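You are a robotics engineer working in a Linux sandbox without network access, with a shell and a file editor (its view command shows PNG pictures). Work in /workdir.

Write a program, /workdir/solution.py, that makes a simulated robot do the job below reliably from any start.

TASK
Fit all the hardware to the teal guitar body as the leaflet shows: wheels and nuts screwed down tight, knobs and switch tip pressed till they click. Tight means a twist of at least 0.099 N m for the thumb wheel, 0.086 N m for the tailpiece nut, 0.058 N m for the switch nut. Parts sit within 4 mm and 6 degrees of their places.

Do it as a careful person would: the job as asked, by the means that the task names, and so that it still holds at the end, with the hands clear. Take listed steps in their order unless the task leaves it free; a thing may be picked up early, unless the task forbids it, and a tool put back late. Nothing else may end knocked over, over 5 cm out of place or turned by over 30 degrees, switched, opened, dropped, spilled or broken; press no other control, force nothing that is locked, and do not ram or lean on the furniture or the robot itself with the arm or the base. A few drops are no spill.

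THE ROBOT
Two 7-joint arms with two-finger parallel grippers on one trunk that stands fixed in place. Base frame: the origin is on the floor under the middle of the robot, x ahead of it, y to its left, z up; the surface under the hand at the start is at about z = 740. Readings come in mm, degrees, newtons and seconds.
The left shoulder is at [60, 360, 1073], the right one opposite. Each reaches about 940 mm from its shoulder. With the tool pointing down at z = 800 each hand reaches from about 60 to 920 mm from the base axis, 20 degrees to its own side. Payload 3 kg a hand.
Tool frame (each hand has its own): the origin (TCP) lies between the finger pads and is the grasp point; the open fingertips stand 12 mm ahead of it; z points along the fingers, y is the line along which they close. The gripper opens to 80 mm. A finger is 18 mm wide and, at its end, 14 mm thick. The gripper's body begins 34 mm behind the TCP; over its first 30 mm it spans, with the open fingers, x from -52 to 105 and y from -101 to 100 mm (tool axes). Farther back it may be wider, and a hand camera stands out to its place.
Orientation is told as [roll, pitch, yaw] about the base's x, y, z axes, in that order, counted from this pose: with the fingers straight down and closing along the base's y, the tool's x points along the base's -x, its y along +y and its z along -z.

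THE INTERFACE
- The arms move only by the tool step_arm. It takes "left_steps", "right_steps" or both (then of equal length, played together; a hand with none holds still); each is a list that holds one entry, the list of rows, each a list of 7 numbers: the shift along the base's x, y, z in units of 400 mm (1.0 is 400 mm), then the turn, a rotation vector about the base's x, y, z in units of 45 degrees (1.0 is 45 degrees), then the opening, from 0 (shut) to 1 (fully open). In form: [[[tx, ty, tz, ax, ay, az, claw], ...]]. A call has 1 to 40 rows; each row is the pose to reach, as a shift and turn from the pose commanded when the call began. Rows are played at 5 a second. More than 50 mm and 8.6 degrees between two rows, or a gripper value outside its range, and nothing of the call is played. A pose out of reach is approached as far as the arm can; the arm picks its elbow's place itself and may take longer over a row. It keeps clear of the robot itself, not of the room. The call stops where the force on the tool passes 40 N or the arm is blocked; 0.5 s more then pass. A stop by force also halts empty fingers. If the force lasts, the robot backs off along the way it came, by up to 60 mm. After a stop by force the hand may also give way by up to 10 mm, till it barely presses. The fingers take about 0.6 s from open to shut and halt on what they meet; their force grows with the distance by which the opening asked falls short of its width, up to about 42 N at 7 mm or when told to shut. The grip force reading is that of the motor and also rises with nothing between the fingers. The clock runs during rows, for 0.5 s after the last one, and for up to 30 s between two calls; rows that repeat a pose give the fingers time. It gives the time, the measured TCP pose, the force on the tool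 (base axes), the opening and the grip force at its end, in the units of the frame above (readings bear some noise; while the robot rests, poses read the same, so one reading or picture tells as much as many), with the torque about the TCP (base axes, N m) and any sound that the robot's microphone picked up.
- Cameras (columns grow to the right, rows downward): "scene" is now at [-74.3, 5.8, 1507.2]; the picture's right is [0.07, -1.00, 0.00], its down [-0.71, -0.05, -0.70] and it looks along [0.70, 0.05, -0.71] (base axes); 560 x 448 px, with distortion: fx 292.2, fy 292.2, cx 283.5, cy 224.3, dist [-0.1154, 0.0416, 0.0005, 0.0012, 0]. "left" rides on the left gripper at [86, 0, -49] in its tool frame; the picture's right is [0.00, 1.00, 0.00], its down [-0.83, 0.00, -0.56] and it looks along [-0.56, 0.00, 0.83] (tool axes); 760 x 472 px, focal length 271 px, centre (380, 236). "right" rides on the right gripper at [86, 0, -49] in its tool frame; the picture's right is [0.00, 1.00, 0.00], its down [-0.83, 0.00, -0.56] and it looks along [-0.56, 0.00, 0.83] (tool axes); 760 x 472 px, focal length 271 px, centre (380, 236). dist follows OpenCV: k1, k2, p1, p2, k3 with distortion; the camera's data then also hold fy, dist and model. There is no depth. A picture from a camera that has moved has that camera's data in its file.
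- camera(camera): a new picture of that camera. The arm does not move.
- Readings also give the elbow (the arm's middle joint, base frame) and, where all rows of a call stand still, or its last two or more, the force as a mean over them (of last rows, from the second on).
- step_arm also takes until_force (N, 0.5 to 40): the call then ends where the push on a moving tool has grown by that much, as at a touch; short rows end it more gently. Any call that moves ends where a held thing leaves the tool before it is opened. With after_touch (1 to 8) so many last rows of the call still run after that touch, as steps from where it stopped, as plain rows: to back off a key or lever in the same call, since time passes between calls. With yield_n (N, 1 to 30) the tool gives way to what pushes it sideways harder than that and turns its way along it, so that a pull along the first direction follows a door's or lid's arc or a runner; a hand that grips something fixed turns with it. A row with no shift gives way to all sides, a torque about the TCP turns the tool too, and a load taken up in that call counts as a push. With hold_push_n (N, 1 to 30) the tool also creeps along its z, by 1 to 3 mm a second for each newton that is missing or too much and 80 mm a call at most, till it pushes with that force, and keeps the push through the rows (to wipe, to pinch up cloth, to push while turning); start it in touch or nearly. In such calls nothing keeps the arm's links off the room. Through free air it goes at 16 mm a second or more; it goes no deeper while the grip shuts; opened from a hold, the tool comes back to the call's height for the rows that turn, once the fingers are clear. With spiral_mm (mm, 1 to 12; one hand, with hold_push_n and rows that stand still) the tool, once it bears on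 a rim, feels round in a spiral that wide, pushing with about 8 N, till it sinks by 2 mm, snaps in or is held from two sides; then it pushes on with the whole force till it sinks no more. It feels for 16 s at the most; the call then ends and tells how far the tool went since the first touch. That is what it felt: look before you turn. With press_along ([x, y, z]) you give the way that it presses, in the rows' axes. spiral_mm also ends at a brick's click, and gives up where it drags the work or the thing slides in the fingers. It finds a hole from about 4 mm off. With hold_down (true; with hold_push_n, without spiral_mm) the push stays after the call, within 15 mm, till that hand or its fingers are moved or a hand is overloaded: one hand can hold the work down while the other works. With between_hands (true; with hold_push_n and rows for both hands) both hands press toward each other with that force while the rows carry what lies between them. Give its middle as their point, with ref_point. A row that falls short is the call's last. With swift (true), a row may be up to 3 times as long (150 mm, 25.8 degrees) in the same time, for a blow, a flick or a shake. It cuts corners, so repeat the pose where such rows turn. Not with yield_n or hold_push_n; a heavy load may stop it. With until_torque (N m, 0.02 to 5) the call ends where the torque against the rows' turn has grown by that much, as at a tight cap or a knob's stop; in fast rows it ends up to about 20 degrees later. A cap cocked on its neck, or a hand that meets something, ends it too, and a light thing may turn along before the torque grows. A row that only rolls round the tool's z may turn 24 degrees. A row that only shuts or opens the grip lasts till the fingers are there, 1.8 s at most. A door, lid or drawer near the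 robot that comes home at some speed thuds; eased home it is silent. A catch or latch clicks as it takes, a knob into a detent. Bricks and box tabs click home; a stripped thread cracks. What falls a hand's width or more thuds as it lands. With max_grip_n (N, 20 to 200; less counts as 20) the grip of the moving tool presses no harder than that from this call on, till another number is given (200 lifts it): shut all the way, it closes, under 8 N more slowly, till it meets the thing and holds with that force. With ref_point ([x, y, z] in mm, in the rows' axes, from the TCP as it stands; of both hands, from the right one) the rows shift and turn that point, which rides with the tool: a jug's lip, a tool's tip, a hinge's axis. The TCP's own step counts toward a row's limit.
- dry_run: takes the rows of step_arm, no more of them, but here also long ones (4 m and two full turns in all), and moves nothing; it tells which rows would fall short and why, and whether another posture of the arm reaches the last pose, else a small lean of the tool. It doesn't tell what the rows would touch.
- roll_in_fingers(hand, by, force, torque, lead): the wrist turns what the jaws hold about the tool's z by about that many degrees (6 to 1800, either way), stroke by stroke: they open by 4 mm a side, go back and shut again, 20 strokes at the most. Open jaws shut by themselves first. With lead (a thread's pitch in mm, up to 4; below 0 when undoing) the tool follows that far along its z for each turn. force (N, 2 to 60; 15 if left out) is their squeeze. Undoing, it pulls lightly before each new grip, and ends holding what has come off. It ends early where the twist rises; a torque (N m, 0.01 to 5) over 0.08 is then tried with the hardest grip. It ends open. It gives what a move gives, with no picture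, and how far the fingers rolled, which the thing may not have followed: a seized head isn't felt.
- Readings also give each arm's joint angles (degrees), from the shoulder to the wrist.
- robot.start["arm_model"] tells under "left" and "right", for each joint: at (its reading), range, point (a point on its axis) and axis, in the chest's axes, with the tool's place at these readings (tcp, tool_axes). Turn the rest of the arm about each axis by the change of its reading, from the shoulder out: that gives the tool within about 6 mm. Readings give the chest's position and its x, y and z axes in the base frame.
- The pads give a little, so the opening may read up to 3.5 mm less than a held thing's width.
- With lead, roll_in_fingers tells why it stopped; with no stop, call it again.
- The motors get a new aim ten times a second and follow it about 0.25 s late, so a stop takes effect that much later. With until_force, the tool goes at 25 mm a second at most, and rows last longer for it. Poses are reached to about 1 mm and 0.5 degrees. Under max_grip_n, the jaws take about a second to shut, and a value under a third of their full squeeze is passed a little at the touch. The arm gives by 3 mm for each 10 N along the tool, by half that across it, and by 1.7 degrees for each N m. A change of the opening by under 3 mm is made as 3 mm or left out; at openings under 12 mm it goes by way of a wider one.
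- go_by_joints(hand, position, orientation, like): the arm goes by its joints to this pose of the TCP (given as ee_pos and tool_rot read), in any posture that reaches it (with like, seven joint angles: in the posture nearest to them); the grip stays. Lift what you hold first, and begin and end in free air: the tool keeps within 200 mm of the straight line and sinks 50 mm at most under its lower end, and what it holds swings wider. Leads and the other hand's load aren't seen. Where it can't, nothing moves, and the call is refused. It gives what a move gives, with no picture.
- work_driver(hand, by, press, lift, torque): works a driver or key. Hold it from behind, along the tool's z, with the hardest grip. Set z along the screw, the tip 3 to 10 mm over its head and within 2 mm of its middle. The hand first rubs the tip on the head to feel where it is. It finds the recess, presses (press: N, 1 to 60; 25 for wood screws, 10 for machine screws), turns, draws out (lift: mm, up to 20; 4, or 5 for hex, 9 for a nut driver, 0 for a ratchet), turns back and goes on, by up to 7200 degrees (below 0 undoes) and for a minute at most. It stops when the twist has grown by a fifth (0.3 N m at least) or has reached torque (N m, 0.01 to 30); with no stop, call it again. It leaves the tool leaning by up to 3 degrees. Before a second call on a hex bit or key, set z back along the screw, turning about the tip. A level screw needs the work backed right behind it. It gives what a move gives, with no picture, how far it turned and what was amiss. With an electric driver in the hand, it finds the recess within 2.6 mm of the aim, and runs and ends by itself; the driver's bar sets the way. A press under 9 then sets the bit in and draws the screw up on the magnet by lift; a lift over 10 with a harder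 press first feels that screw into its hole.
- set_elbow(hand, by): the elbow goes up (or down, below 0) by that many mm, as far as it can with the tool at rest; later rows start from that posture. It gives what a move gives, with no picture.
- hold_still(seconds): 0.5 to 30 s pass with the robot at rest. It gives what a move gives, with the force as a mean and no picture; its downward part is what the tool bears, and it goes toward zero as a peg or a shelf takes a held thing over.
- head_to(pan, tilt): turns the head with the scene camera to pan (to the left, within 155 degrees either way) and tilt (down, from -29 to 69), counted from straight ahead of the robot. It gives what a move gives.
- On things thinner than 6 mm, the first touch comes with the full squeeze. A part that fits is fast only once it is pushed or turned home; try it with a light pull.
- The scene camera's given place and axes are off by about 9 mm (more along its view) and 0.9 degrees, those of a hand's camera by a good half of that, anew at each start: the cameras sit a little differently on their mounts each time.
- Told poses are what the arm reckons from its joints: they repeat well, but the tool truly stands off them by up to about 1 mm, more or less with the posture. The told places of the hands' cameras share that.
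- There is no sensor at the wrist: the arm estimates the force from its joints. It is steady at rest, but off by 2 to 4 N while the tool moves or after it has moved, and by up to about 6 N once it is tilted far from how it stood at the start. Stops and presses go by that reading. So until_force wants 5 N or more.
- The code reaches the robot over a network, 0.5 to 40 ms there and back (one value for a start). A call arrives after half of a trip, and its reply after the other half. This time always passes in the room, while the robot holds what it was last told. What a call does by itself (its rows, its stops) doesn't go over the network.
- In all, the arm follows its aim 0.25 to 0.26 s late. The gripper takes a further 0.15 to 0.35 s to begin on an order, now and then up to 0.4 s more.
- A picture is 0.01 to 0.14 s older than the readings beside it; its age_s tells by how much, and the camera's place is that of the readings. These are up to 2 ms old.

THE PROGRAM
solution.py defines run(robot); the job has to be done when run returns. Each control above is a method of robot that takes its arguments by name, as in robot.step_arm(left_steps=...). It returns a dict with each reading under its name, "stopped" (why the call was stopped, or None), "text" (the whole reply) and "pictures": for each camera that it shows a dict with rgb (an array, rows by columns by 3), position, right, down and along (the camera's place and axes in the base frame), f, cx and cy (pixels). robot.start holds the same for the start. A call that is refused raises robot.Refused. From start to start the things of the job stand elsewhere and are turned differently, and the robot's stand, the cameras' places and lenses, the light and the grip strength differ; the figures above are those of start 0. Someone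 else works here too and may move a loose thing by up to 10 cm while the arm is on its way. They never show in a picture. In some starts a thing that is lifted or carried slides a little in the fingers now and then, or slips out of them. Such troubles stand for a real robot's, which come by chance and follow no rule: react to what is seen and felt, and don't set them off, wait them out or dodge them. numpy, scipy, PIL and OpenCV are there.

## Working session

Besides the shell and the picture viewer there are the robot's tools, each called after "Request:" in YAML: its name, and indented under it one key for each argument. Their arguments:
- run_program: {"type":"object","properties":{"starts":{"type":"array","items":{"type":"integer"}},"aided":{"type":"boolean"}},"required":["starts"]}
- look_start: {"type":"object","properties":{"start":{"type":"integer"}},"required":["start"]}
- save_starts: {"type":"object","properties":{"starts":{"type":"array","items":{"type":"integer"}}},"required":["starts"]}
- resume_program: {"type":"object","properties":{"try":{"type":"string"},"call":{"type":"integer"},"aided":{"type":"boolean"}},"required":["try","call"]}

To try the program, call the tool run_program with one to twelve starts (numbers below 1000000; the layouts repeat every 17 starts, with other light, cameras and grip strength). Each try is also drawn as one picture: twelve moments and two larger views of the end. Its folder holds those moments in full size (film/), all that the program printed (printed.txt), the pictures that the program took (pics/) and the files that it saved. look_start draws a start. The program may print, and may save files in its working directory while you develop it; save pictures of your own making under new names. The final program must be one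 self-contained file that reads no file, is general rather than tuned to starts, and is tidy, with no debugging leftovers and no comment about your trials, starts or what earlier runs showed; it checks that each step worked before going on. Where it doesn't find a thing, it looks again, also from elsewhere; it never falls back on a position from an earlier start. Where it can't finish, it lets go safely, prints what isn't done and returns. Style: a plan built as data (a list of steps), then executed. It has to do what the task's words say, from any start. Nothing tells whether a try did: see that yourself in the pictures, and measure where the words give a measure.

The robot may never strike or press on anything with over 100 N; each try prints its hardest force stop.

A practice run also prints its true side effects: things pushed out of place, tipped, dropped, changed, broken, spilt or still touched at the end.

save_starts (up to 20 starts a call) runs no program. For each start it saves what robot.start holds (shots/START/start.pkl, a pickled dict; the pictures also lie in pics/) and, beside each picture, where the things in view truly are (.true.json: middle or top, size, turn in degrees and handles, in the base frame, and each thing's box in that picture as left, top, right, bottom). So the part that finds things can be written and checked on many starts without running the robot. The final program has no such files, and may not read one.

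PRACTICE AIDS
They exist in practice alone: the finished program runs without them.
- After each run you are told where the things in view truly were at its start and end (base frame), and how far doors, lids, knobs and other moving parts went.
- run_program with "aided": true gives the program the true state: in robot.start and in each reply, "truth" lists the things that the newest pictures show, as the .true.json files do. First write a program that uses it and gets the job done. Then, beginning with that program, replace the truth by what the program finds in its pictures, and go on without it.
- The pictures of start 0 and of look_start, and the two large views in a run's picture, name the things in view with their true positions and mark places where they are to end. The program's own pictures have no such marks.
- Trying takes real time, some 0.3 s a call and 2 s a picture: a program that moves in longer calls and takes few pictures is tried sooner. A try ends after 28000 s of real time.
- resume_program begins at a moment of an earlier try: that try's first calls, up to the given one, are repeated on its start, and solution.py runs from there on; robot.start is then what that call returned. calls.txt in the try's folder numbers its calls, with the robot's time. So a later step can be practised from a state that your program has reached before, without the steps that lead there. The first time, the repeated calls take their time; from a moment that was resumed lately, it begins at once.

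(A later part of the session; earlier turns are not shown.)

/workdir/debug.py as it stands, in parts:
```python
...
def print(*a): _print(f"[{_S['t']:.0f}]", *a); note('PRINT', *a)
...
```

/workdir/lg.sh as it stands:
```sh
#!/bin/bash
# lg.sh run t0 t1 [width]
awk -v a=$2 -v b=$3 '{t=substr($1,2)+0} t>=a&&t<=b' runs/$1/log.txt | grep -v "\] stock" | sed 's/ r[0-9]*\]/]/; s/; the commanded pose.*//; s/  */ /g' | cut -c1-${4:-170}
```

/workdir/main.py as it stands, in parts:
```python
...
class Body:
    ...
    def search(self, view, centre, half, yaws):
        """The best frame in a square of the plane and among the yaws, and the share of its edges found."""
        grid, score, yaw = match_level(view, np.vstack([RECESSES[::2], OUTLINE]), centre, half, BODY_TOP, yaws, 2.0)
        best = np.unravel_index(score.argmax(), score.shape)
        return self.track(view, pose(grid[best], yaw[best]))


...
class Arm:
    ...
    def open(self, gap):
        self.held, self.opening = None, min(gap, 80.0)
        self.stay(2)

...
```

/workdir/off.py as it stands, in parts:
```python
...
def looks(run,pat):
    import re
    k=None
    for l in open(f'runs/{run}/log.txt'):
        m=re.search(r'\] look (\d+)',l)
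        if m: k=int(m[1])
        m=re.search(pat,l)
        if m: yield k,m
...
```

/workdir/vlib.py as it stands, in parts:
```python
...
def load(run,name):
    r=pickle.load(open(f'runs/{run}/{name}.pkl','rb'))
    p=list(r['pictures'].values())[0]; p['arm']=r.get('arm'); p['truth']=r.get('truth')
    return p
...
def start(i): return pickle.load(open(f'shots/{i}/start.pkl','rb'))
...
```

```bash
cd /workdir; python3 -c "
import pickle
s=pickle.load(open('shots/0/start.pkl','rb'))
for j in s['arm_model']['left']['joints'] if 'joints' in s['arm_model']['left'] else s['arm_model']['left']: print(j)
"; grep -h "look [0-9]" runs/029_start3[5678]/log.txt | sed 's/ r[0-9]*\]/]/; s/  */ /g' | grep -E " -(39|40)\.?[0-9]* ?\] \["; ./lg.sh 029_start35 186 320 170 | grep -v "track\|body anew\|in place" | sed 's/Grip(//; s/skew=0.0, //; s/, wall=0, rise=0.0)//; s/np.float64//' | head -5;  grep -h "TRUTH\|\] way\|inspect\|took\|lowered\|PRINT" runs/029_start35/log.txt | sed 's/Grip(//; s/skew=0.0, //; s/, wall=0, rise=0.0)//; s/np.float64//g; s/ r[0-9]*\]/]/; s/  */ /g' | cut -c1-150 | sed -n 5,26p
```

```text
at
range
point
axis
slides
tcp
tool_axes
[486 #309] look 59 left [494.8 262.3 858.7 29.6 -39.8] [ 90 41 -56 134 149 -9 -75]
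[898 #616] look 116 left [543. 235.6 859.2 30.3 -40. ] [ 63 33 -26 131 102 -25 -34]
[351 #225] look 37 left [599. 264.7 858.5 29.7 -40.1] [ 66 44 -44 113 152 -16 -89]
[186 #105] STAGED tailpiece ('roll', 65) [783.8 326.5 841. 60. -0.3]
[186 #105] PRINT staged tailpiece
[190 #110] look 18 left [666.1 149.3 899.2 0.2 9.7] [19 32 -1 97 4 60 16]
[193 #114] look 19 left [673.5 8.6 899.8 -0.1 10.2] [27 44 2 76 3 69 27]
[200 #118] look 20 left [648.2 185. 868.1 -85.5 0.1] [ 4 28 13 113 -10 40 -62]
[150 #83] inspect tailpiece [766.5 334.2 745.9] [0.3 0.3 0. ] 0.01 [('tailpiece', (0.01)), ('bridge', 0.0)]
[156 #92] way tailpiece [845.8 360.6 746. ] 0 left turn=270, pitch=0, skew=0, along=0, room=7, righting=0 None
[168 #97] inspect tailpiece [845.1 360.9 746.2] [-0.7 0.3 0.2] 0.92 [('tailpiece', 0.92), ('bridge', 0.28)]
[172 #99] took tailpiece [-0.2 -0.3 0.3 0.4 0.1] 17.40
[186 #105] PRINT staged tailpiece
[210 #130] TRUTH [('tailpiece', [790.0, 321.0, 836.0], [-235.0, 148.0, 53.0], 65)]
[210 #130] way tailpiece [825.1 300.9 746. ] 0 left turn=270, pitch=0, skew=20, along=0, room=7, righting=0 [784.4 326.4 753.3 60. -0. ]
[224 #135] inspect tailpiece [825.1 301.4 746. ] [-0.1 0.5 -0. ] 0.88 [('tailpiece', 0.88), ('bridge', 0.39)]
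[228 #137] took tailpiece [-0.7 -0.5 -0.4 -0.3 0.1] 17.50
[245 #151] way tailpiece [784.6 325.6 746.1] 0 left turn=270, pitch=0, skew=0, along=0, room=7, righting=0 None
[258 #156] inspect tailpiece [783.9 326.3 745.9] [-0.7 0.7 -0.2] 0.87 [('tailpiece', 0.87), ('bridge', 0.3)]
[263 #158] took tailpiece [-0.3 0.3 0.4 -0.2 0.1] 17.40
[270 #163] PRINT staged tailpiece
[291 #188] TRUTH [('tailpiece', [656.0, 120.0, 788.0], [-41.0, 5.0, 5.0], 0)]
[291 #188] way tailpiece [655.5 118.5 788.3] 0 left turn=270, pitch=0, skew=0, along=0, room=7, righting=0 None
[298 #193] inspect tailpiece [655.3 118.4 788.5] [-0.2 -0.1 0.1] 0.90 [('tailpiece', 0.9)]
[303 #195] took tailpiece [ 0.1 -0.5 0.3 0.3 -0.4] 17.40
[313 #201] PRINT staged tailpiece
[313 #201] PRINT tailpiece: a move was refused: row 1 steps farther than a row can; nothing moved; looking again
[313 #201] PRINT tailpiece: a move was refused: row 1 steps farther than a row can; nothing moved; looking again
[313 #201] PRINT tailpiece: a move was refused: row 1 steps farther than a row can; nothing moved; looking again
[313 #201] PRINT tailpiece: a move was refused: row 1 steps farther than a row can; nothing moved; looking again
```

```bash
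cd /workdir; cat > lk.sh <<'E'
#!/bin/bash
# lk.sh run t0 t1 kindregex : condensed log
awk -v a=$2 -v b=$3 '{t=substr($1,2)+0} t>=a&&t<=b' runs/$1/log.txt | python3 -c "
import sys,re
k=0
for l in sys.stdin:
    l=re.sub(r' #\d+ r\d+\]',']',l); l=re.sub(r'np.float64|Grip|skew=0(.0)?, |along=0(.0)?, |righting=0, |wall=0, |, rise=0.0|room=7(.0)?, ','',l); l=re.sub(r'(\d)\.0\b',r'\1',re.sub(' +',' ',l)).strip()
    m=re.search(r'\] look (\d+)',l)
    if m: k=m[1]; continue
    if '] stock' in l: print(l.split(']')[0]+f'] v{k} stock',' '.join(re.findall(r\"\('(?:$4)',[^)]*\)\",l)).replace(', ',' '))
    elif not re.search('track|body anew|in place|hold |unwind',l): print(l.replace('] ',f'] v{k} ',1)[:165])
"
E
chmod +x lk.sh; ./lk.sh 029_start38 140 950 bridge
```

```text
[140] v0 STAGED bridge ('rnd',) [413. -36.3 837.4 30.3 0.3]
[140] v0 PRINT staged bridge
[152] v16 stock ('bridge' 0 428 29 788 0.83)
[180] v20 stock ('bridge' 0 428 29 788 0.83)
[180] v20 TRUTH [('guitar bridge', [428, 29, 789], [-25, -66, 6], 0)]
[192] v21 which way bridge 0 [0.41, -1]
[192] v21 way bridge [428.3 29.2 787.9] 0 left (turn=270, pitch=0, rise=0) None
[198] v22 inspect bridge [428. 29.1 787.8] [-0.3 -0. -0.1] 0.83 [('bridge', 0.83)]
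[202] v22 took bridge [-0.1 0.1 -0.1 0.1 -0.3] 13.20
[209] v22 > step_arm stopped in row 10 (left hand): the force on the tool passed its limit at 40 N (the readings are from after the stop); the commanded pose is now 
[214] v22 STAGED bridge ('roll', 75) [634.6 283.8 840.4 59.9 -0.5]
[214] v22 PRINT staged bridge
[226] v24 stock 
[248] v28 stock ('bridge' 90 688 251 747 0.76)
[248] v28 TRUTH [('guitar bridge', [685, 252, 747], [-219, 214, -36], 90)]
[263] v30 which way bridge 90 [0.02, 0.5]
[263] v30 way bridge [687.5 250.7 746.9] 90 left (turn=270, pitch=0, rise=0) [634. 479.9 753.4 -90. -0. ]
[271] v31 inspect bridge [687. 250.8 747.1] [-0.5 0.1 0.1] 0.83 [('bridge', 0.83)]
[276] v31 took bridge [ 0.4 -0. 0.1 0.2 0.1] 13.50
[296] v33 stock ('bridge' 90 633 480 747 0.85)
[308] v35 which way bridge 90 [0.03, 0.26]
[308] v35 way bridge [632.8 479.6 747. ] 90 left (turn=90, pitch=50, along=(30.85), righting=91, rise=0) [629.7 291.3 817. -60. -40. ]
[321] v36 inspect bridge [632.5 479.9 747. ] [-0.3 0.3 0. ] 0.83 [('bridge', 0.69)]
[326] v36 took bridge [-0.1 0.2 -0.5 -0.5 0.3] 13.20
[344] v36 way bridge [634.2 284.5 785.9] -1 left (turn=90, pitch=-40, along=-6, righting=-1, rise=0) [634. 510.7 755.5 90. 50. ]
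[351] v37 inspect bridge [635.7 284.5 785.9] [1.5 0. 0.1] 0.80 [('bridge', 0.8)]
[355] v37 took bridge [ 0.2 -0.8 -0.2 -0. -0.2] 13.50
[383] v39 stock ('bridge' 0 638 480 745 0.88)
[393] v40 which way bridge 0 [0.47, -1]
[393] v40 way bridge [637.7 479.6 744.6] 0 left (turn=90, pitch=0, rise=0) None
[404] v41 inspect bridge [637.1 479.8 744.9] [-0.5 0.2 0.2] 0.92 [('bridge', 0.92), ('tailpiece', 0.22)]
[409] v41 took bridge [-0.9 0.5 0.4 -0.1 0.1] 13.20
[423] v41 > step_arm heard: thud
[424] v41 STAGED bridge ('rnd',) [ 401. -170.9 837.1 -271.7 0.3]
[424] v41 PRINT staged bridge
[441] v43 stock 
[456] v47 stock ('bridge' 0 379 -127 745 0.65)
[456] v47 TRUTH [('guitar bridge', [381, -126, 747], [124, -129, -36], 141)]
[472] v49 which way bridge 0 [0.18, -1]
[472] v49 way bridge [ 378.6 -126.5 744.9] 180 left (turn=90, pitch=0, skew=-50, along=30, rise=0) [634. 281.9 753.3 -90. -0. ]
[492] v50 inspect bridge [ 378.2 -126. 744.9] [-0.4 0.5 -0. ] 0.35 [('bridge', 0)]
[504] v52 stock ('bridge' 0 379 -126 745 0.68)
[520] v54 which way bridge 0 [0.28, -1]
[520] v54 way bridge [ 378.9 -126.5 744.9] 0 right (turn=90, pitch=0, skew=-50, along=-30, rise=0) [494. 253.9 753.3 90. 0. ]
[528] v55 inspect bridge [ 378.7 -125.6 744.9] [-0.2 0.9 0. ] 0.55 [('bridge', 0.55), ('tailpiece', 0.34)]
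[532] v55 took bridge [ 0.2 0.2 0. 0.1 -0.2] 0.00
[554] v57 stock 
[569] v61 stock ('bridge' 90 380 -98 747 0.82)
[569] v61 TRUTH [('guitar bridge', [382, -98, 747], [96, -125, -36], 90)]
[581] v63 which way bridge 90 [0.04, 0.14]
[581] v63 drag [380.3 -97.9 747.1] ('left', array([ 377.3, -95.9, 770.3, -180. , 0. ]), array([350.6, -77.5, 747.1]))
[607] v63 > step_arm stopped in row 5 (left hand): the force on the tool changed by as much as was asked; the commanded pose now lies on the row's line, as far along
[627] v65 stock ('bridge' 90 354 -80 747 0.76)
[640] v67 which way bridge 90 [0.03, 0.52]
[640] v67 drag [354.2 -80.4 747.1] ('right', array([353.6, -84. , 770.3, 90. , 0. ]), array([ 348.2, -115.9, 747.1]))
[650] v67 > step_arm stopped in row 5 (right hand): the force on the tool changed by as much as was asked; the commanded pose now lies on the row's line, as far alon
[662] v69 stock ('bridge' 90 348 -112 747 0.87)
[674] v71 which way bridge 90 [0.03, 0.49]
[674] v71 drag [ 348.1 -111.8 747. ] ('left', array([ 348.5, -108.3, 770.2, -105. , 0. ]), array([351.7, -76. , 747. ]))
[700] v71 > step_arm stopped in row 5 (left hand): the force on the tool changed by as much as was asked; the commanded pose now lies on the row's line, as far along
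[721] v73 stock ('bridge' 90 352 -81 747 0.65)
[733] v75 which way bridge 90 [0.02, 0.53]
[733] v75 drag [351.7 -81.2 746.9] ('right', array([351.4, -84.8, 770.1, 90. , 0. ]), array([ 348.1, -117. , 746.9]))
[743] v75 > step_arm stopped in row 4 (right hand): the force on the tool changed by as much as was asked; the commanded pose now lies on the row's line, as far alon
[755] v77 stock ('bridge' 90 349 -114 747 0.7)
[767] v79 which way bridge 90 [0.03, 0.53]
[767] v79 drag [ 349.4 -114. 747. ] ('left', array([ 349.5, -110.4, 770.2, -105. , 0. ]), array([350.6, -78. , 747. ]))
[792] v79 > step_arm stopped in row 5 (left hand): the force on the tool changed by as much as was asked; the commanded pose now lies on the row's line, as far along
[815] v81 stock ('bridge' 90 350 -83 747 0.52)
[822] v83 stock ('bridge' 90 350 -83 747 0.39)
[831] v85 stock ('bridge' 90 350 -83 747 0.39)
[841] v87 stock ('bridge' 90 749 -373 747 0.44)
[849] v89 stock ('bridge' 90 749 -373 747 0.44)
[862] v91 stock ('bridge' 90 790 150 747 0.5)
[870] v93 stock ('bridge' 90 790 150 747 0.5)
[878] v95 stock ('bridge' 90 790 150 747 0.5)
[892] v97 stock ('bridge' 90 790 150 747 0.5)
[906] v99 stock ('bridge' 90 790 150 747 0.5)
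[927] v101 which way bridge 90 [0.01, -1]
[927] v101 drag [790.1 150.4 747. ] None
[944] v103 stock 
[944] v103 PRINT bridge: no bridge is in sight; looking again
```

```bash
cd /workdir; ls; wc -l src/*.py debug.py; cat build.sh; nproc
```

```text
build.sh
cal1.pkl
cal1.py
cal2.pkl
cal2.py
cal3.pkl
cal3.py
cal4.py
debug.py
ed.py
ex1.py
ex2.py
ex3.py
ex4.py
ex5.py
ex6.py
ex7.py
ex8.py
fitg.py
geo.py
gfit.pkl
lg.sh
lib0.py
lib1.py
lk.sh
main.py
mounts.pkl
off.py
par.sh
par2.sh
pics
runs
sheet.py
shots
solution.py
src
src_019
src_022
src_026
src_027
src_028
src_029
start0
t1.py
t10.py
t11.py
t12.py
t13.py
t14.py
t15.py
t16.py
t2.py
t20.py
t21.py
t22.py
t23.py
t24.py
t25.py
t26.py
t27.py
t28.py
t29.py
t3.py
t30.py
t31.py
t32.py
t33.py
t34.py
t35.py
t36.py
t4.py
t40.py
t41.py
t42.py
t43.py
t44.py
t45.py
t5.py
t6.py
t7.py
t8.py
t9.py
v
vlib.py
    16 src/00_head.py
   195 src/10_geometry.py
   189 src/20_model.py
   135 src/30_view.py
   184 src/40_find.py
   244 src/45_parts.py
    42 src/47_room.py
   154 src/50_arm.py
   349 src/60_bench.py
   550 src/70_job.py
   182 debug.py
  2240 total
#!/bin/bash
cd /workdir; cat src/*.py > main.py; cat main.py debug.py > solution.py
2
```

```bash
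cd /workdir; cat src/00_head.py src/10_geometry.py src/20_model.py src/30_view.py
```

```text
"""Fits the hardware to the guitar body as the leaflet shows.

Lengths are in mm, angles in degrees, forces in N and twists in N m.
"""
import contextlib
import copy
import functools
import itertools
from dataclasses import dataclass, field, replace

import cv2
import numpy as np
from scipy import ndimage
from scipy.interpolate import CubicSpline
from scipy.spatial.transform import Rotation

# ---------------------------------------------------------------------------------------------
# Poses and solids
# ---------------------------------------------------------------------------------------------


def pose(at=(0, 0, 0), yaw=0.0, pitch=0.0):
    """The 4 x 4 pose at a point, pitched about y and then turned about z."""
    cy, sy = np.cos(np.radians(yaw)), np.sin(np.radians(yaw))
    cp, sp = np.cos(np.radians(pitch)), np.sin(np.radians(pitch))
    return np.array([[cy * cp, -sy, cy * sp, at[0]], [sy * cp, cy, sy * sp, at[1]],
                     [-sp, 0, cp, at[2]], [0, 0, 0, 1.0]])


def nudge(step):
    """The pose of a shift and a rotation vector."""
    result = pose(step[:3])
    result[:3, :3] = Rotation.from_rotvec(step[3:6], degrees=True).as_matrix()
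    return result


def tool_pose(aim):
    """The tool's pose at an aim (x, y, z, yaw, pitch). A positive pitch raises the camera's side."""
    return pose(aim[:3], *aim[3:]) * (-1, 1, -1, 1)


def aim_of(tool):
    return np.r_[tool[:3, 3], heading(tool), np.degrees(np.arctan2(tool[2, 0], -tool[2, 2]))]


def between(aims, stride, swing):
    """The stations after the first aim, at most a stride and a swing apart, along straight legs."""
    stations = []
    for a, b in zip(aims, aims[1:]):
        count = int(max(np.linalg.norm((b - a)[:3]) / stride, np.linalg.norm((b - a)[3:]) / swing)) + 1
        stations += list(np.linspace(a, b, count + 1)[1:])
    return stations


def carry(frame, points):
    """Points given in a frame, told in its parent."""
    return np.asarray(points, float) @ frame[:3, :3].T + frame[:3, 3]


def within(frame, points):
    """Points given in a frame's parent, told in the frame."""
    return (np.asarray(points, float) - frame[:3, 3]) @ frame[:3, :3]


def heading(frame):
    return np.degrees(np.arctan2(-frame[0, 1], frame[1, 1]))


def wrap(angle, period=360.0):
    return (angle + period / 2) % period - period / 2


def apart(a, b):
    """The level distance between two points."""
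    return float(np.hypot(a[0] - b[0], a[1] - b[1]))


def line(a, b, spacing=3.0):
    """Points along a straight edge, and its direction at each."""
    a, b = np.asarray(a, float), np.asarray(b, float)
    length = np.linalg.norm(b - a)
    count = max(2, round(length / spacing))
    share = (np.arange(count)[:, None] + 0.5) / count
    return np.hstack([a + (b - a) * share, np.tile((b - a) / length, (count, 1))])


def circle(x, y, z, radius):
    turn = np.linspace(0, 2 * np.pi, max(10, round(2.6 * radius)), endpoint=False)
    cos, sin = np.cos(turn), np.sin(turn)
    return np.c_[x + radius * cos, y + radius * sin, z + 0 * cos, -sin, cos, 0 * cos]


def rectangle(x, y, z, length, width, spacing=3.0):
    corners = [(x + a * length / 2, y + b * width / 2, z) for a, b in ((-1, -1), (1, -1), (1, 1), (-1, 1))]
    return np.vstack([line(corners[i - 1], corners[i], spacing) for i in range(4)])


def loop(corners, spacing=2.5):
    """Points evenly spread round a closed polygon, and its direction at each."""
    sides = np.roll(corners, -1, axis=0) - corners
    lengths = np.linalg.norm(sides, axis=1)
    starts = np.cumsum(lengths) - lengths
    stations = np.arange(spacing / 2, lengths.sum(), spacing)
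    side = np.searchsorted(starts, stations, side='right') - 1
    ways = sides[side] / lengths[side, None]
    return np.hstack([corners[side] + ways * (stations - starts[side])[:, None], ways])


def moved(frame, edges):
    """Edge points (place and direction) given in a frame, told in its parent."""
    return np.hstack([carry(frame, edges[:, :3]), edges[:, 3:] @ frame[:3, :3].T])


class Solid:
    """A box (size along x, y and z) or a drum (diameter, height) that stands on its frame.

    From the height `shoulder` up it narrows, by `inset` all round. Marks are edges on its top.
    A box may have a `window` (size along x and y) right through it.
    """

    def __init__(self, size, frame=None, shoulder=0.0, inset=0.0, marks=(), window=None):
        self.size, self.shoulder, self.inset, self.window = size, shoulder, inset, window
        self.marks = [rectangle(0, 0, size[-1], *window)] if window else marks
        self.frame = np.eye(4) if frame is None else frame
        self.round, self.height = len(size) == 2, size[-1]
        self.half = np.array([size[0], size[-2], size[-1]]) / 2

    def placed(self, frame):
        result = copy.copy(self)
        result.frame = frame @ self.frame
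        return result

    def rim(self, z, inset=0.0):
        x, y = self.half[:2] - inset
        return circle(0, 0, z, x) if self.round else rectangle(0, 0, z, 2 * x, 2 * y)

    def corners(self):
        turn = np.linspace(0, 2 * np.pi, 32, endpoint=False)
        unit = np.c_[np.cos(turn), np.sin(turn)] if self.round else np.array([(1, 1), (1, -1), (-1, 1), (-1, -1)])
        return np.vstack([np.c_[unit * (self.half[:2] - inset), np.full(len(unit), z)]
                          for z, inset in ((0, 0), (self.shoulder, 0), (self.height, self.inset))])

    def edges(self, eye):
        """The edges seen from the eye: the outline, the creases within it and the marks."""
        eye = within(self.frame, eye)
        sight = (0, 0, self.half[2]) - eye
        sight /= np.linalg.norm(sight)
        corners = self.corners()
        flat = (corners - eye) / ((corners - eye) @ sight)[:, None] @ np.linalg.svd(sight[None])[2][1:].T
        hull = corners[cv2.convexHull(flat.astype(np.float32), returnPoints=False)[:, 0]]
        creases, marks = np.zeros((2, 0, 6))
        for z, inset, seen, extra in ((0, 0, eye[2] < 0, ()), (self.height, self.inset, eye[2] > self.height, self.marks)):
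            if seen:
                rim = self.rim(z, inset)
                creases = rim[rim[:, 4] * (eye[0] - rim[:, 0]) > rim[:, 3] * (eye[1] - rim[:, 1])]
                marks = np.vstack([marks, *extra])
        return [moved(self.frame, edges) for edges in (loop(hull), creases, marks)]

    def hides(self, points, eye, margin=-0.3):
        """Which of the points lie behind or within the solid, grown by the margin."""
        start = within(self.frame, points) - [0, 0, self.half[2]]
        way = within(self.frame, eye) - [0, 0, self.half[2]] - start
        way = np.where(np.abs(way) < 1e-9, 1e-9, way)
        half = self.half + margin
        ends = np.sort([(-half - start) / way, (half - start) / way], axis=0)
        enter, leave = np.maximum(ends[0].max(1), 0), np.minimum(ends[1].min(1), 1)
        hidden = enter < leave
        if self.round:
            nearest = np.clip(-(start * way)[:, :2].sum(1) / (way[:, :2] ** 2).sum(1), enter, leave)
            hidden &= np.linalg.norm((start + nearest[:, None] * way)[:, :2], axis=1) < half[0]
        return hidden

    def distance(self, points, filled=False):
        """How far the points are from the solid, as it is or with its window filled; negative within it."""
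        local = np.abs(within(self.frame, points) - [0, 0, self.half[2]])
        if self.round:
            return outside_by(np.c_[np.hypot(local[:, 0], local[:, 1]), local[:, 2]] - self.half[1:])
        if self.window and not filled:
            return np.maximum(outside_by(local - self.half), -outside_by(local[:, :2] - np.divide(self.window, 2)))
        return outside_by(local - self.half)

    def core(self):
        """Points just within its outer edges."""
        return np.vstack([self.rim(z, 2)[:, :3] for z in (0.1 * self.height, 0.9 * self.height)])

    def surface(self, spacing):
        """Points spread over its faces."""
        axes = [np.linspace(-half, half, int(2 * half / spacing) + 2) for half in self.half]
        points = np.stack(np.meshgrid(*axes), -1).reshape(-1, 3)
        points = points[np.isclose(np.abs(points), self.half).any(1)]
        if self.round:
            points[:, :2] *= (np.abs(points[:, :2]).max(1) / (np.hypot(*points[:, :2].T) + 1e-9))[:, None]
        return carry(self.frame, points + (0, 0, self.half[2]))


def outside_by(beyond):
    """The signed distances of points that lie by these amounts beyond faces at right angles."""
    return np.linalg.norm(np.maximum(beyond, 0), axis=1) + np.minimum(beyond.max(1), 0)


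def span(x, y, z):
    """The box between the given bounds."""
    return Solid((abs(x[1] - x[0]), abs(y[1] - y[0]), abs(z[1] - z[0])), pose((np.mean(x), np.mean(y), min(z))))


def unhidden(edges, eye, solids, margin=-0.3):
    for solid in solids:
        edges = edges[~solid.hides(edges[:, :3], eye, margin)]
    return edges


# ---------------------------------------------------------------------------------------------
# The robot's hand, the body and the hardware
# ---------------------------------------------------------------------------------------------

TABLE, BODY_TOP = 740.0, 782.0
HAND_CAMERA = np.array([[0, -0.8273, -0.5618, 86], [1, 0, 0, 0], [0, -0.5618, 0.8273, -49], [0, 0, 0, 1]])
MOUNT_SPREAD = (3, 3, 3, 0.5, 0.5, 0.5)
EDGE_STRENGTH = 0.4
FINGERTIP, FINGER_WIDTH = 12.2, 18.0
PALM = [span((-23, 23), (-101, 101), (-95, -37)), span((-52, -23), (-18, 18), (-88, -45)),
        span((23, 85), (-8, 8), (-88, -58)), span((-12, 12), (-12, 12), (-25, 0)).placed(HAND_CAMERA),
        span((-28, 28), (-95, 95), (-160, -95)), Solid((92, 188), pose((0, 0, -292)))]


def finger_solids(gap, tip=10.0):
    return [span((-9, 9), (side * (gap / 2 + inner), side * (gap / 2 + outer)), z) for side in (1, -1)
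            for inner, outer, z in ((0, 14, (-6, tip)), (8, 22, (-16, -6)), (0, 26, (-40, -16)))]


@functools.lru_cache(maxsize=None)
def hand_points(gap):
    """Points spread over the hand, in the tool's frame."""
    return np.vstack([solid.surface(6) for solid in finger_solids(gap, FINGERTIP)]
                     + [solid.surface(10) for solid in PALM])


def fingers_below(pitch):
    """How far the fingers reach below the TCP."""
    return FINGERTIP * np.cos(np.radians(pitch)) + FINGER_WIDTH / 2 * abs(np.sin(np.radians(pitch)))


def pad_edges(gap):
    """The edges of the dark finger pads that the hand's camera sees, in the tool's frame."""
    lines = (((8.8, 9.35, 7), (8.8, 9.35, -4)), ((8.8, 2, 9.45), (8.8, 13, 9.45)),
             ((8.8, 1.5, -5.7), (8.8, 7.5, -5.7)), ((-8.8, 1.5, -5.7), (-8.8, 7, -5.7)),
             ((6, 8.1, -6), (-6, 8.1, -6)))
    return np.vstack([line(*[(x, side * (gap / 2 + y), z) for x, y, z in ends], spacing=1.5)
                      for side in (1, -1) for ends in lines])


# The body's frame lies on its top face, in the middle of the bridge cavity, with x toward the neck.
POSTS, STUDS, SWITCH = ((-55, 37), (-55, -37)), ((-107, 41), (-107, -41)), (125, 86)
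INNER_SHAFTS, OUTER_SHAFTS = ((-33, -96), (-111, -88)), ((-76.6, -124.7), (-151, -100))
CONTOUR = np.array([
    (179.5, 28.5), (175.0, 50.0), (180.5, 73.2), (192.8, 87.8), (196.6, 98.7), (187.4, 114.2),
    (161.0, 119.0), (124.8, 118.7), (92.5, 109.8), (63.0, 103.3), (33.2, 108.9), (-6.7, 124.8),
    (-47.0, 139.1), (-87.0, 147.3), (-126.8, 140.4), (-155.5, 124.5), (-175.2, 90.4), (-184.9, 50.2),
    (-187.8, 0.0), (-184.8, -50.1), (-175.4, -90.4), (-156.2, -126.4), (-127.1, -143.2), (-87.0, -149.8),
    (-47.0, -141.2), (-7.2, -126.4), (32.9, -109.8), (63.0, -102.6), (92.6, -109.0), (129.0, -114.3),
    (156.8, -109.7), (170.3, -94.1), (161.5, -73.8), (157.5, -58.0), (165.9, -42.7), (175.5, -27.7)])
RECESSES = np.vstack([rectangle(0, 0, 0, 40, 72), rectangle(82, 0, 0, 40, 72), line((125, -25, 0), (125, 25, 0)),
                      line((125, 27, 0), (170, 27, 0)), line((125, -27, 0), (170, -27, 0))])
POCKETS = [span((-20, 20), (-36, 36), (-16, 40)), span((62, 102), (-36, 36), (-16, 40)), span((125, 209), (-27, 27), (-16, 40))]
BULK = [span(x, y, (TABLE - BODY_TOP, -1.5)) for x, y in (
    ((-180, -20), (-120, 115)), ((20, 62), (-36, 36)), ((102, 125), (-36, 36)), ((-20, 160), (36, 105)), ((-20, 160), (-105, -36)))]
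FITTINGS = [Solid(size, pose((*at, 0))) for places, sizes in (
    (POSTS, ((12, 2.5), (5, 26))), (STUDS, ((16, 2.5), (8, 24))), ((SWITCH,), ((12, 11), (3.6, 28))),
    (INNER_SHAFTS + OUTER_SHAFTS, ((12, 2.5), (5.7, 14)))) for at in places for size in sizes]


def smooth_contour():
    run_length = np.r_[0, np.cumsum(np.linalg.norm(np.diff(CONTOUR, axis=0), axis=1))]
    spline, stations = CubicSpline(run_length, np.c_[CONTOUR, np.full(len(CONTOUR), -1.6)]), np.arange(0, run_length[-1], 7)
    return np.hstack([spline(stations), spline(stations, 1)])


OUTLINE = smooth_contour()
OFF_OUTLINE = np.array([[-cv2.pointPolygonTest(OUTLINE[:, :2].astype(np.float32), (x, y), True)
                         for y in range(-300, 301, 4)] for x in range(-300, 301, 4)])

# The leaflet's frame lies on the table under the middle of its lower edge. It leans back by 30 degrees.
LEAFLET_FACE = pose((0, 0, 6), pitch=30)
LEAFLET_EDGES = moved(LEAFLET_FACE, np.vstack(
    [line((0, -202, z), (0, 202, z), 12) for z in (0, 96, 183, 271, 297)]
    + [line((0, y, z), (0, y, 271), 8) for y, z in ((-210, 0), (-101, 96), (0, 8), (101, 96), (210, 0))]))

# The ways a colour may look, as bounds on log ratios to the surroundings. Gold tops may glare white.
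COLOURS = {
    'black': [{'darkest': (-9, -0.45), 'warmth': (-9, 0.15)}],
    'gold': [{'warmth': (0.3, 9), 'redness': (-9, 0.25)},
             {'top': (0.25, 9), 'darkest': (-0.45, 9), 'top warmth': (-9, 0.05)}],
    'cream': [{'top': (0.12, 9), 'warmth': (-9, 0.27)}],
    'chrome': [{'top': (-0.45, 9), 'warmth': (-9, 0.17)}],
    'orange': [{'redness': (0.38, 9)}]}


ON_END = -1


@dataclass(frozen=True, eq=False)
class Kind:
    """A kind of part. Its frame lies in the middle of its underside, with y along its length.

    `hold` is the TCP's height over its underside, `stand` the height of the stand that it may
    lie on, and `tilt` the way it is laid out: upright (0), on its side (90), upside down (180) or ON_END.
    `spots` (x, y, z, radius) are a blind hole, poles or saddles, which tell its top from its underside.
    """
    name: str
    solid: Solid
    colour: str
    hold: float = 13.0
    stand: float = 0.0
    tilt: int = 0
    spots: tuple = ()

    @property
    def long(self):
        """Whether it is too long to go between the fingers lengthwise."""
        return self.solid.size[-2] > 72

    @property
    def may_tip(self):
        """Whether it can come to lie on its side, and be righted from there."""
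        return not self.solid.window and self.solid.height > 4

    def extent(self, tilt):
        """Its size along x, y and z when it lies that way."""
        return 2 * self.solid.half[{90: [2, 1, 0], ON_END: [0, 2, 1]}.get(tilt, [0, 1, 2])]

    def rest(self, tilt):
        """Its frame when it is tipped about y, or stands on its end, in the level frame under its middle."""
        turn = (90, 0, 0) if tilt == ON_END else (0, tilt, 0)
        return nudge((0, 0, self.extent(tilt)[2] / 2, *turn)) @ pose((0, 0, -self.solid.height / 2))

    def lying(self, tilt, at=(0, 0, 0), yaw=0.0):
        return Part(self, pose(at, yaw) @ self.rest(tilt), tilt)


def pierced(size, radius, places=((0, 0),), **shape):
    return Solid(size, marks=[circle(x, y, size[-1], radius) for x, y in places], **shape)


POLES = list(itertools.product((-9, 9), np.linspace(-25, 25, 6)))
POLE_SPOTS = tuple((x, y, 30, 2.4) for x, y in POLES)
SADDLES = tuple((0, y, 11.5, 3.4) for y in np.linspace(-26, 26, 6))
KNOB = Solid((24.5, 16), shoulder=7, inset=1.1)
TAILPIECE = Kind('tailpiece', pierced((17.8, 103.7, 11.8), 4.75, ((0, -41), (0, 41))), 'gold')
BRIDGE = Kind('bridge', pierced((14, 91.7, 9.5), 3.2, ((0, -37), (0, 37))), 'gold', spots=SADDLES)
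BLACK_PICKUP = Kind('black pickup', pierced((37.3, 69.3, 30), 2.4, POLES, shoulder=29, inset=0.8), 'black', 31,
                    spots=POLE_SPOTS)
GOLD_PICKUP = Kind('gold pickup', Solid((37.3, 69.3, 30), shoulder=29, inset=0.8), 'gold', 31, spots=POLE_SPOTS)
PICKUP_RING = Kind('pickup ring', Solid((49.3, 89.3, 8), window=(40, 72)), 'cream', 14.5)
WHEEL = Kind('thumb wheel', pierced((21.6, 8), 2.8), 'gold')
TAILPIECE_NUT = Kind('tailpiece nut', pierced((21.6, 10.7), 4.3), 'black')
SWITCH_RING = Kind('switch ring', pierced((36, 2), 6.55), 'cream', 8, stand=18)
SWITCH_NUT = Kind('switch nut', pierced((20, 8), 6.2), 'chrome')
SWITCH_TIP = Kind('switch tip', Solid((12, 18), shoulder=14.5, inset=2), 'orange', tilt=90, spots=((0, 0, 0, 2.1),))
CREAM_KNOB = Kind('cream knob', KNOB, 'cream', 16, spots=((0, 0, 0, 3.1),))
BLACK_KNOB = Kind('black knob', KNOB, 'black', 16, spots=((0, 0, 0, 3.1),))
KINDS = (TAILPIECE, BRIDGE, BLACK_PICKUP, GOLD_PICKUP, PICKUP_RING, WHEEL, TAILPIECE_NUT, SWITCH_RING,
         SWITCH_NUT, SWITCH_TIP, CREAM_KNOB, BLACK_KNOB)


@dataclass(frozen=True, eq=False)
class Step:
    """Puts a part at its place on the body, and screws or presses it home if that is asked.

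    The heights are of the part's underside over the body's top: where it meets what it goes
    over or into (`entry`), where it comes to rest by itself (`start`) and where it is home (`seat`).
    """
    kind: Kind
    place: tuple
    entry: float
    start: float
    seat: float
    finish: str = 'rest'
    lead: float = 0.0
    tight: float = 0.0

    def frame(self, height, yaw=0.0):
        return pose((*self.place, height), yaw)


PLAN = [
    Step(TAILPIECE, (-107, 0), 24, 3, 3),
    *(Step(WHEEL, post, 26, 7.4, 2.5, 'screw', lead=0.8, tight=0.099) for post in POSTS),
    Step(BRIDGE, (-55, 0), 26, 10.5, 10.5),
    *(Step(TAILPIECE_NUT, stud, 24, 22.2, 14.7, 'screw', lead=1.25, tight=0.086) for stud in STUDS),
    Step(BLACK_PICKUP, (0, 0), 0, -16, -16),
    Step(GOLD_PICKUP, (82, 0), 0, -16, -16),
    Step(PICKUP_RING, (0, 0), 14, 0, 0),
    Step(PICKUP_RING, (82, 0), 14, 0, 0),
    Step(SWITCH_RING, SWITCH, 11, 0, 0),
    Step(SWITCH_NUT, SWITCH, 11, 8, 2, 'screw', lead=1.0, tight=0.058),
    Step(SWITCH_TIP, SWITCH, 28, 23.5, 16.5, 'press'),
    *(Step(CREAM_KNOB, shaft, 15, 4.5, 3, 'press') for shaft in INNER_SHAFTS),
    *(Step(BLACK_KNOB, shaft, 15, 4.5, 3, 'press') for shaft in OUTER_SHAFTS)]


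# ---------------------------------------------------------------------------------------------
# Pictures, and fitting edges to them
# ---------------------------------------------------------------------------------------------


def is_teal(tones):
    return tones[..., 1:].min(-1) - tones[..., 0] > 0.25


class View:
    """A picture with its camera's pose. A hand's picture also knows the tool's pose and opening."""

    def __init__(self, picture, tcp=None, gap=0.0, mount=np.zeros(6)):
        self.picture, self.gap = picture, gap
        self.camera = pose(picture['position'])
        self.camera[:3, :3] = np.transpose([picture['right'], picture['down'], picture['along']])
        self.blinds = []
        if tcp is not None:
            self.tool = self.camera @ np.linalg.inv(HAND_CAMERA)
            self.tool[:3, 3] = tcp
            self.blinds = [solid.placed(self.tool) for solid in finger_solids(gap) + PALM[:1]]
            self.remount(mount)
        self.tones = np.log(np.asarray(picture['rgb'], np.float32) + 12)

    def remount(self, mount):
        self.camera = self.tool @ HAND_CAMERA @ nudge(mount)

    def structure(self):
        """The picture's structure tensor, which tells the strength and the direction of its edges."""
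        bright = cv2.GaussianBlur(np.exp(self.tones / 2), (0, 0), 0.7)
        du, dv = (cv2.Sobel(bright, -1, *order, scale=1 / 8) for order in ((1, 0), (0, 1)))
        return cv2.GaussianBlur(np.dstack([(du * du).sum(2), (du * dv).sum(2), (dv * dv).sum(2)]), (0, 0), 0.8)

    def teal(self):
        return is_teal(cv2.GaussianBlur(self.tones, (0, 0), 0.8))

    def edge_gaps(self):
        """For each of twelve directions across an edge, how far each pixel is from such an edge."""
        uu, uv, vv = np.moveaxis(self.structure, 2, 0)
        across, strength = np.arctan2(2 * uv, uu - vv) / 2, np.sqrt(np.hypot(uu - vv, 2 * uv))
        pixels, step = np.dstack(np.indices(across.shape)[::-1]), np.dstack([np.cos(across), np.sin(across)])
        ridge = strength >= np.maximum(*(self.sample(pixels + k * step, strength) for k in (1, -1))).clip(EDGE_STRENGTH)
        return np.array([cv2.distanceTransform(np.uint8(~ridge | (np.abs(wrap(across - way, np.pi)) > np.pi / 14)),
                                               cv2.DIST_L2, 3) for way in np.arange(12) * np.pi / 12])

    @property
    def eye(self):
        return self.camera[:3, 3]

    def project(self, points):
        local = within(self.camera, points)
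        flat = local[..., :2] / np.maximum(local[..., 2:], 1e-3)
        if 'dist' in self.picture:
            square = (flat ** 2).sum(-1, keepdims=True)
            flat = flat * (1 + self.picture['dist'][0] * square + self.picture['dist'][1] * square ** 2)
        focal = self.picture['f'], self.picture.get('fy', self.picture['f'])
        return np.clip(flat * focal + (self.picture['cx'] - 0.5, self.picture['cy'] - 0.5), -1e4, 1e4)

    def frames(self, points):
        """Which of the points lie within the picture."""
        pixels = self.project(points)
        return ((pixels > 4) & (pixels < np.array(self.tones.shape[1::-1]) - 5)).all(-1)

    def shows(self, points):
        """Which of the points lie within the picture, clear of the fingers and what they hold."""
        seen = self.frames(points)
        for solid in self.blinds:
            seen &= ~solid.hides(points, self.eye, 1.5)
        return seen

    def sample(self, pixels, image=None):
        """The log colours (or the values of another image) at an array of rows of pixels."""
        return cv2.remap(self.tones if image is None else image, pixels.astype(np.float32), None,
                         cv2.INTER_LINEAR, borderMode=cv2.BORDER_REPLICATE)

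    def across(self, edges):
        """The pixels of edge points, and the unit normals of the edges there."""
        pixels = self.project(edges[:, :3])
        along = self.project(edges[:, :3] + 0.05 * edges[:, 3:]) - pixels
        return pixels, along[:, ::-1] * (-1, 1) / (np.linalg.norm(along, axis=1, keepdims=True) + 1e-12)

    def find_edges(self, pixels, normals, reach):
        """For each pixel, the offset along its normal to the likeliest edge, and that edge's strength."""
        offsets = np.arange(-reach - 2, reach + 2.01, 0.25)
        probes = pixels[:, None] + offsets[:, None] * normals[:, None]
        along = normals[:, None, ::-1] * (-1, 1)
        profile = np.sqrt(np.exp(np.mean([self.sample(probes + k * along) for k in (-1, 0, 1)], axis=0)))
        slope = np.linalg.norm(ndimage.gaussian_filter1d(profile, 2.5, axis=1, order=1), axis=2) * 4
        before, middle, after, offsets = slope[:, :-2], slope[:, 1:-1], slope[:, 2:], offsets[1:-1]
        peaks = (middle > before) & (middle >= after) & (np.abs(offsets) <= reach)
        best = np.arange(len(pixels)), (peaks * np.sqrt(middle) * np.exp(-0.5 * (offsets / reach) ** 2)).argmax(1)
        shift = 0.5 * (before - after)[best] / ((before - 2 * middle + after)[best] - 1e-9)
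        return offsets[best[1]] + 0.25 * np.clip(shift, -1, 1), middle[best] * peaks[best]

    def nearness(self, points, ways, slack):
        """For rows of edge points and their directions, how near each row comes to edges that run like that."""
        pixels = self.project(points)
        du, dv = np.moveaxis(self.project(points + ways) - pixels, 2, 0)
        u, v = np.moveaxis(np.round(pixels).astype(int) % self.tones.shape[1::-1], 2, 0)
        gaps = self.edge_gaps[np.round(np.arctan2(du, -dv) * 12 / np.pi).astype(int) % 12, v, u]
        return (self.frames(points) / (1 + (gaps / slack) ** 2)).mean(1)

    def support(self, edges, slack=1.3):
        """For each edge point, how clearly the picture shows an edge there, from 0 to 1."""
        if not len(edges):
            return np.zeros(0)
        offset, strength = self.find_edges(*self.across(edges), 2.0)
        return np.clip(strength / EDGE_STRENGTH - 0.25, 0, 1) * np.exp(-0.5 * (offset / slack) ** 2)


def fit_edges(sightings, spread, reaches):
    """Finds the parameters, near zero and of the given spread, that lay edges best on pictures.

    sightings(x) lists (view, edges, place); place(x) sets the view's camera and gives the edges' frame.
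    """
    x, weights = np.zeros(len(spread)), 1 / np.square(spread)
    for reach in reaches:
        normal_matrix, pull = np.diag(weights), -weights * x
        for view, edges, place in sightings(x):
            if len(edges) < 3:
                continue
            shifted = [view.project(carry(place(x + step), edges[:, :3])) for step in 0.01 * np.eye(len(x))]
            pixels, normals = view.across(moved(place(x), edges))
            slopes = ((np.array(shifted) - pixels) * normals).sum(2).T / 0.01
            offset, strength = view.find_edges(pixels, normals, reach)
            trust = np.clip(strength / EDGE_STRENGTH - 0.25, 0, 1.5) / (1 + (offset / (0.25 * reach + 0.15)) ** 2)
            normal_matrix += slopes.T @ (slopes * trust[:, None])
            pull += slopes.T @ (trust * offset)
        x = x + np.linalg.solve(normal_matrix, pull)
    return x
```

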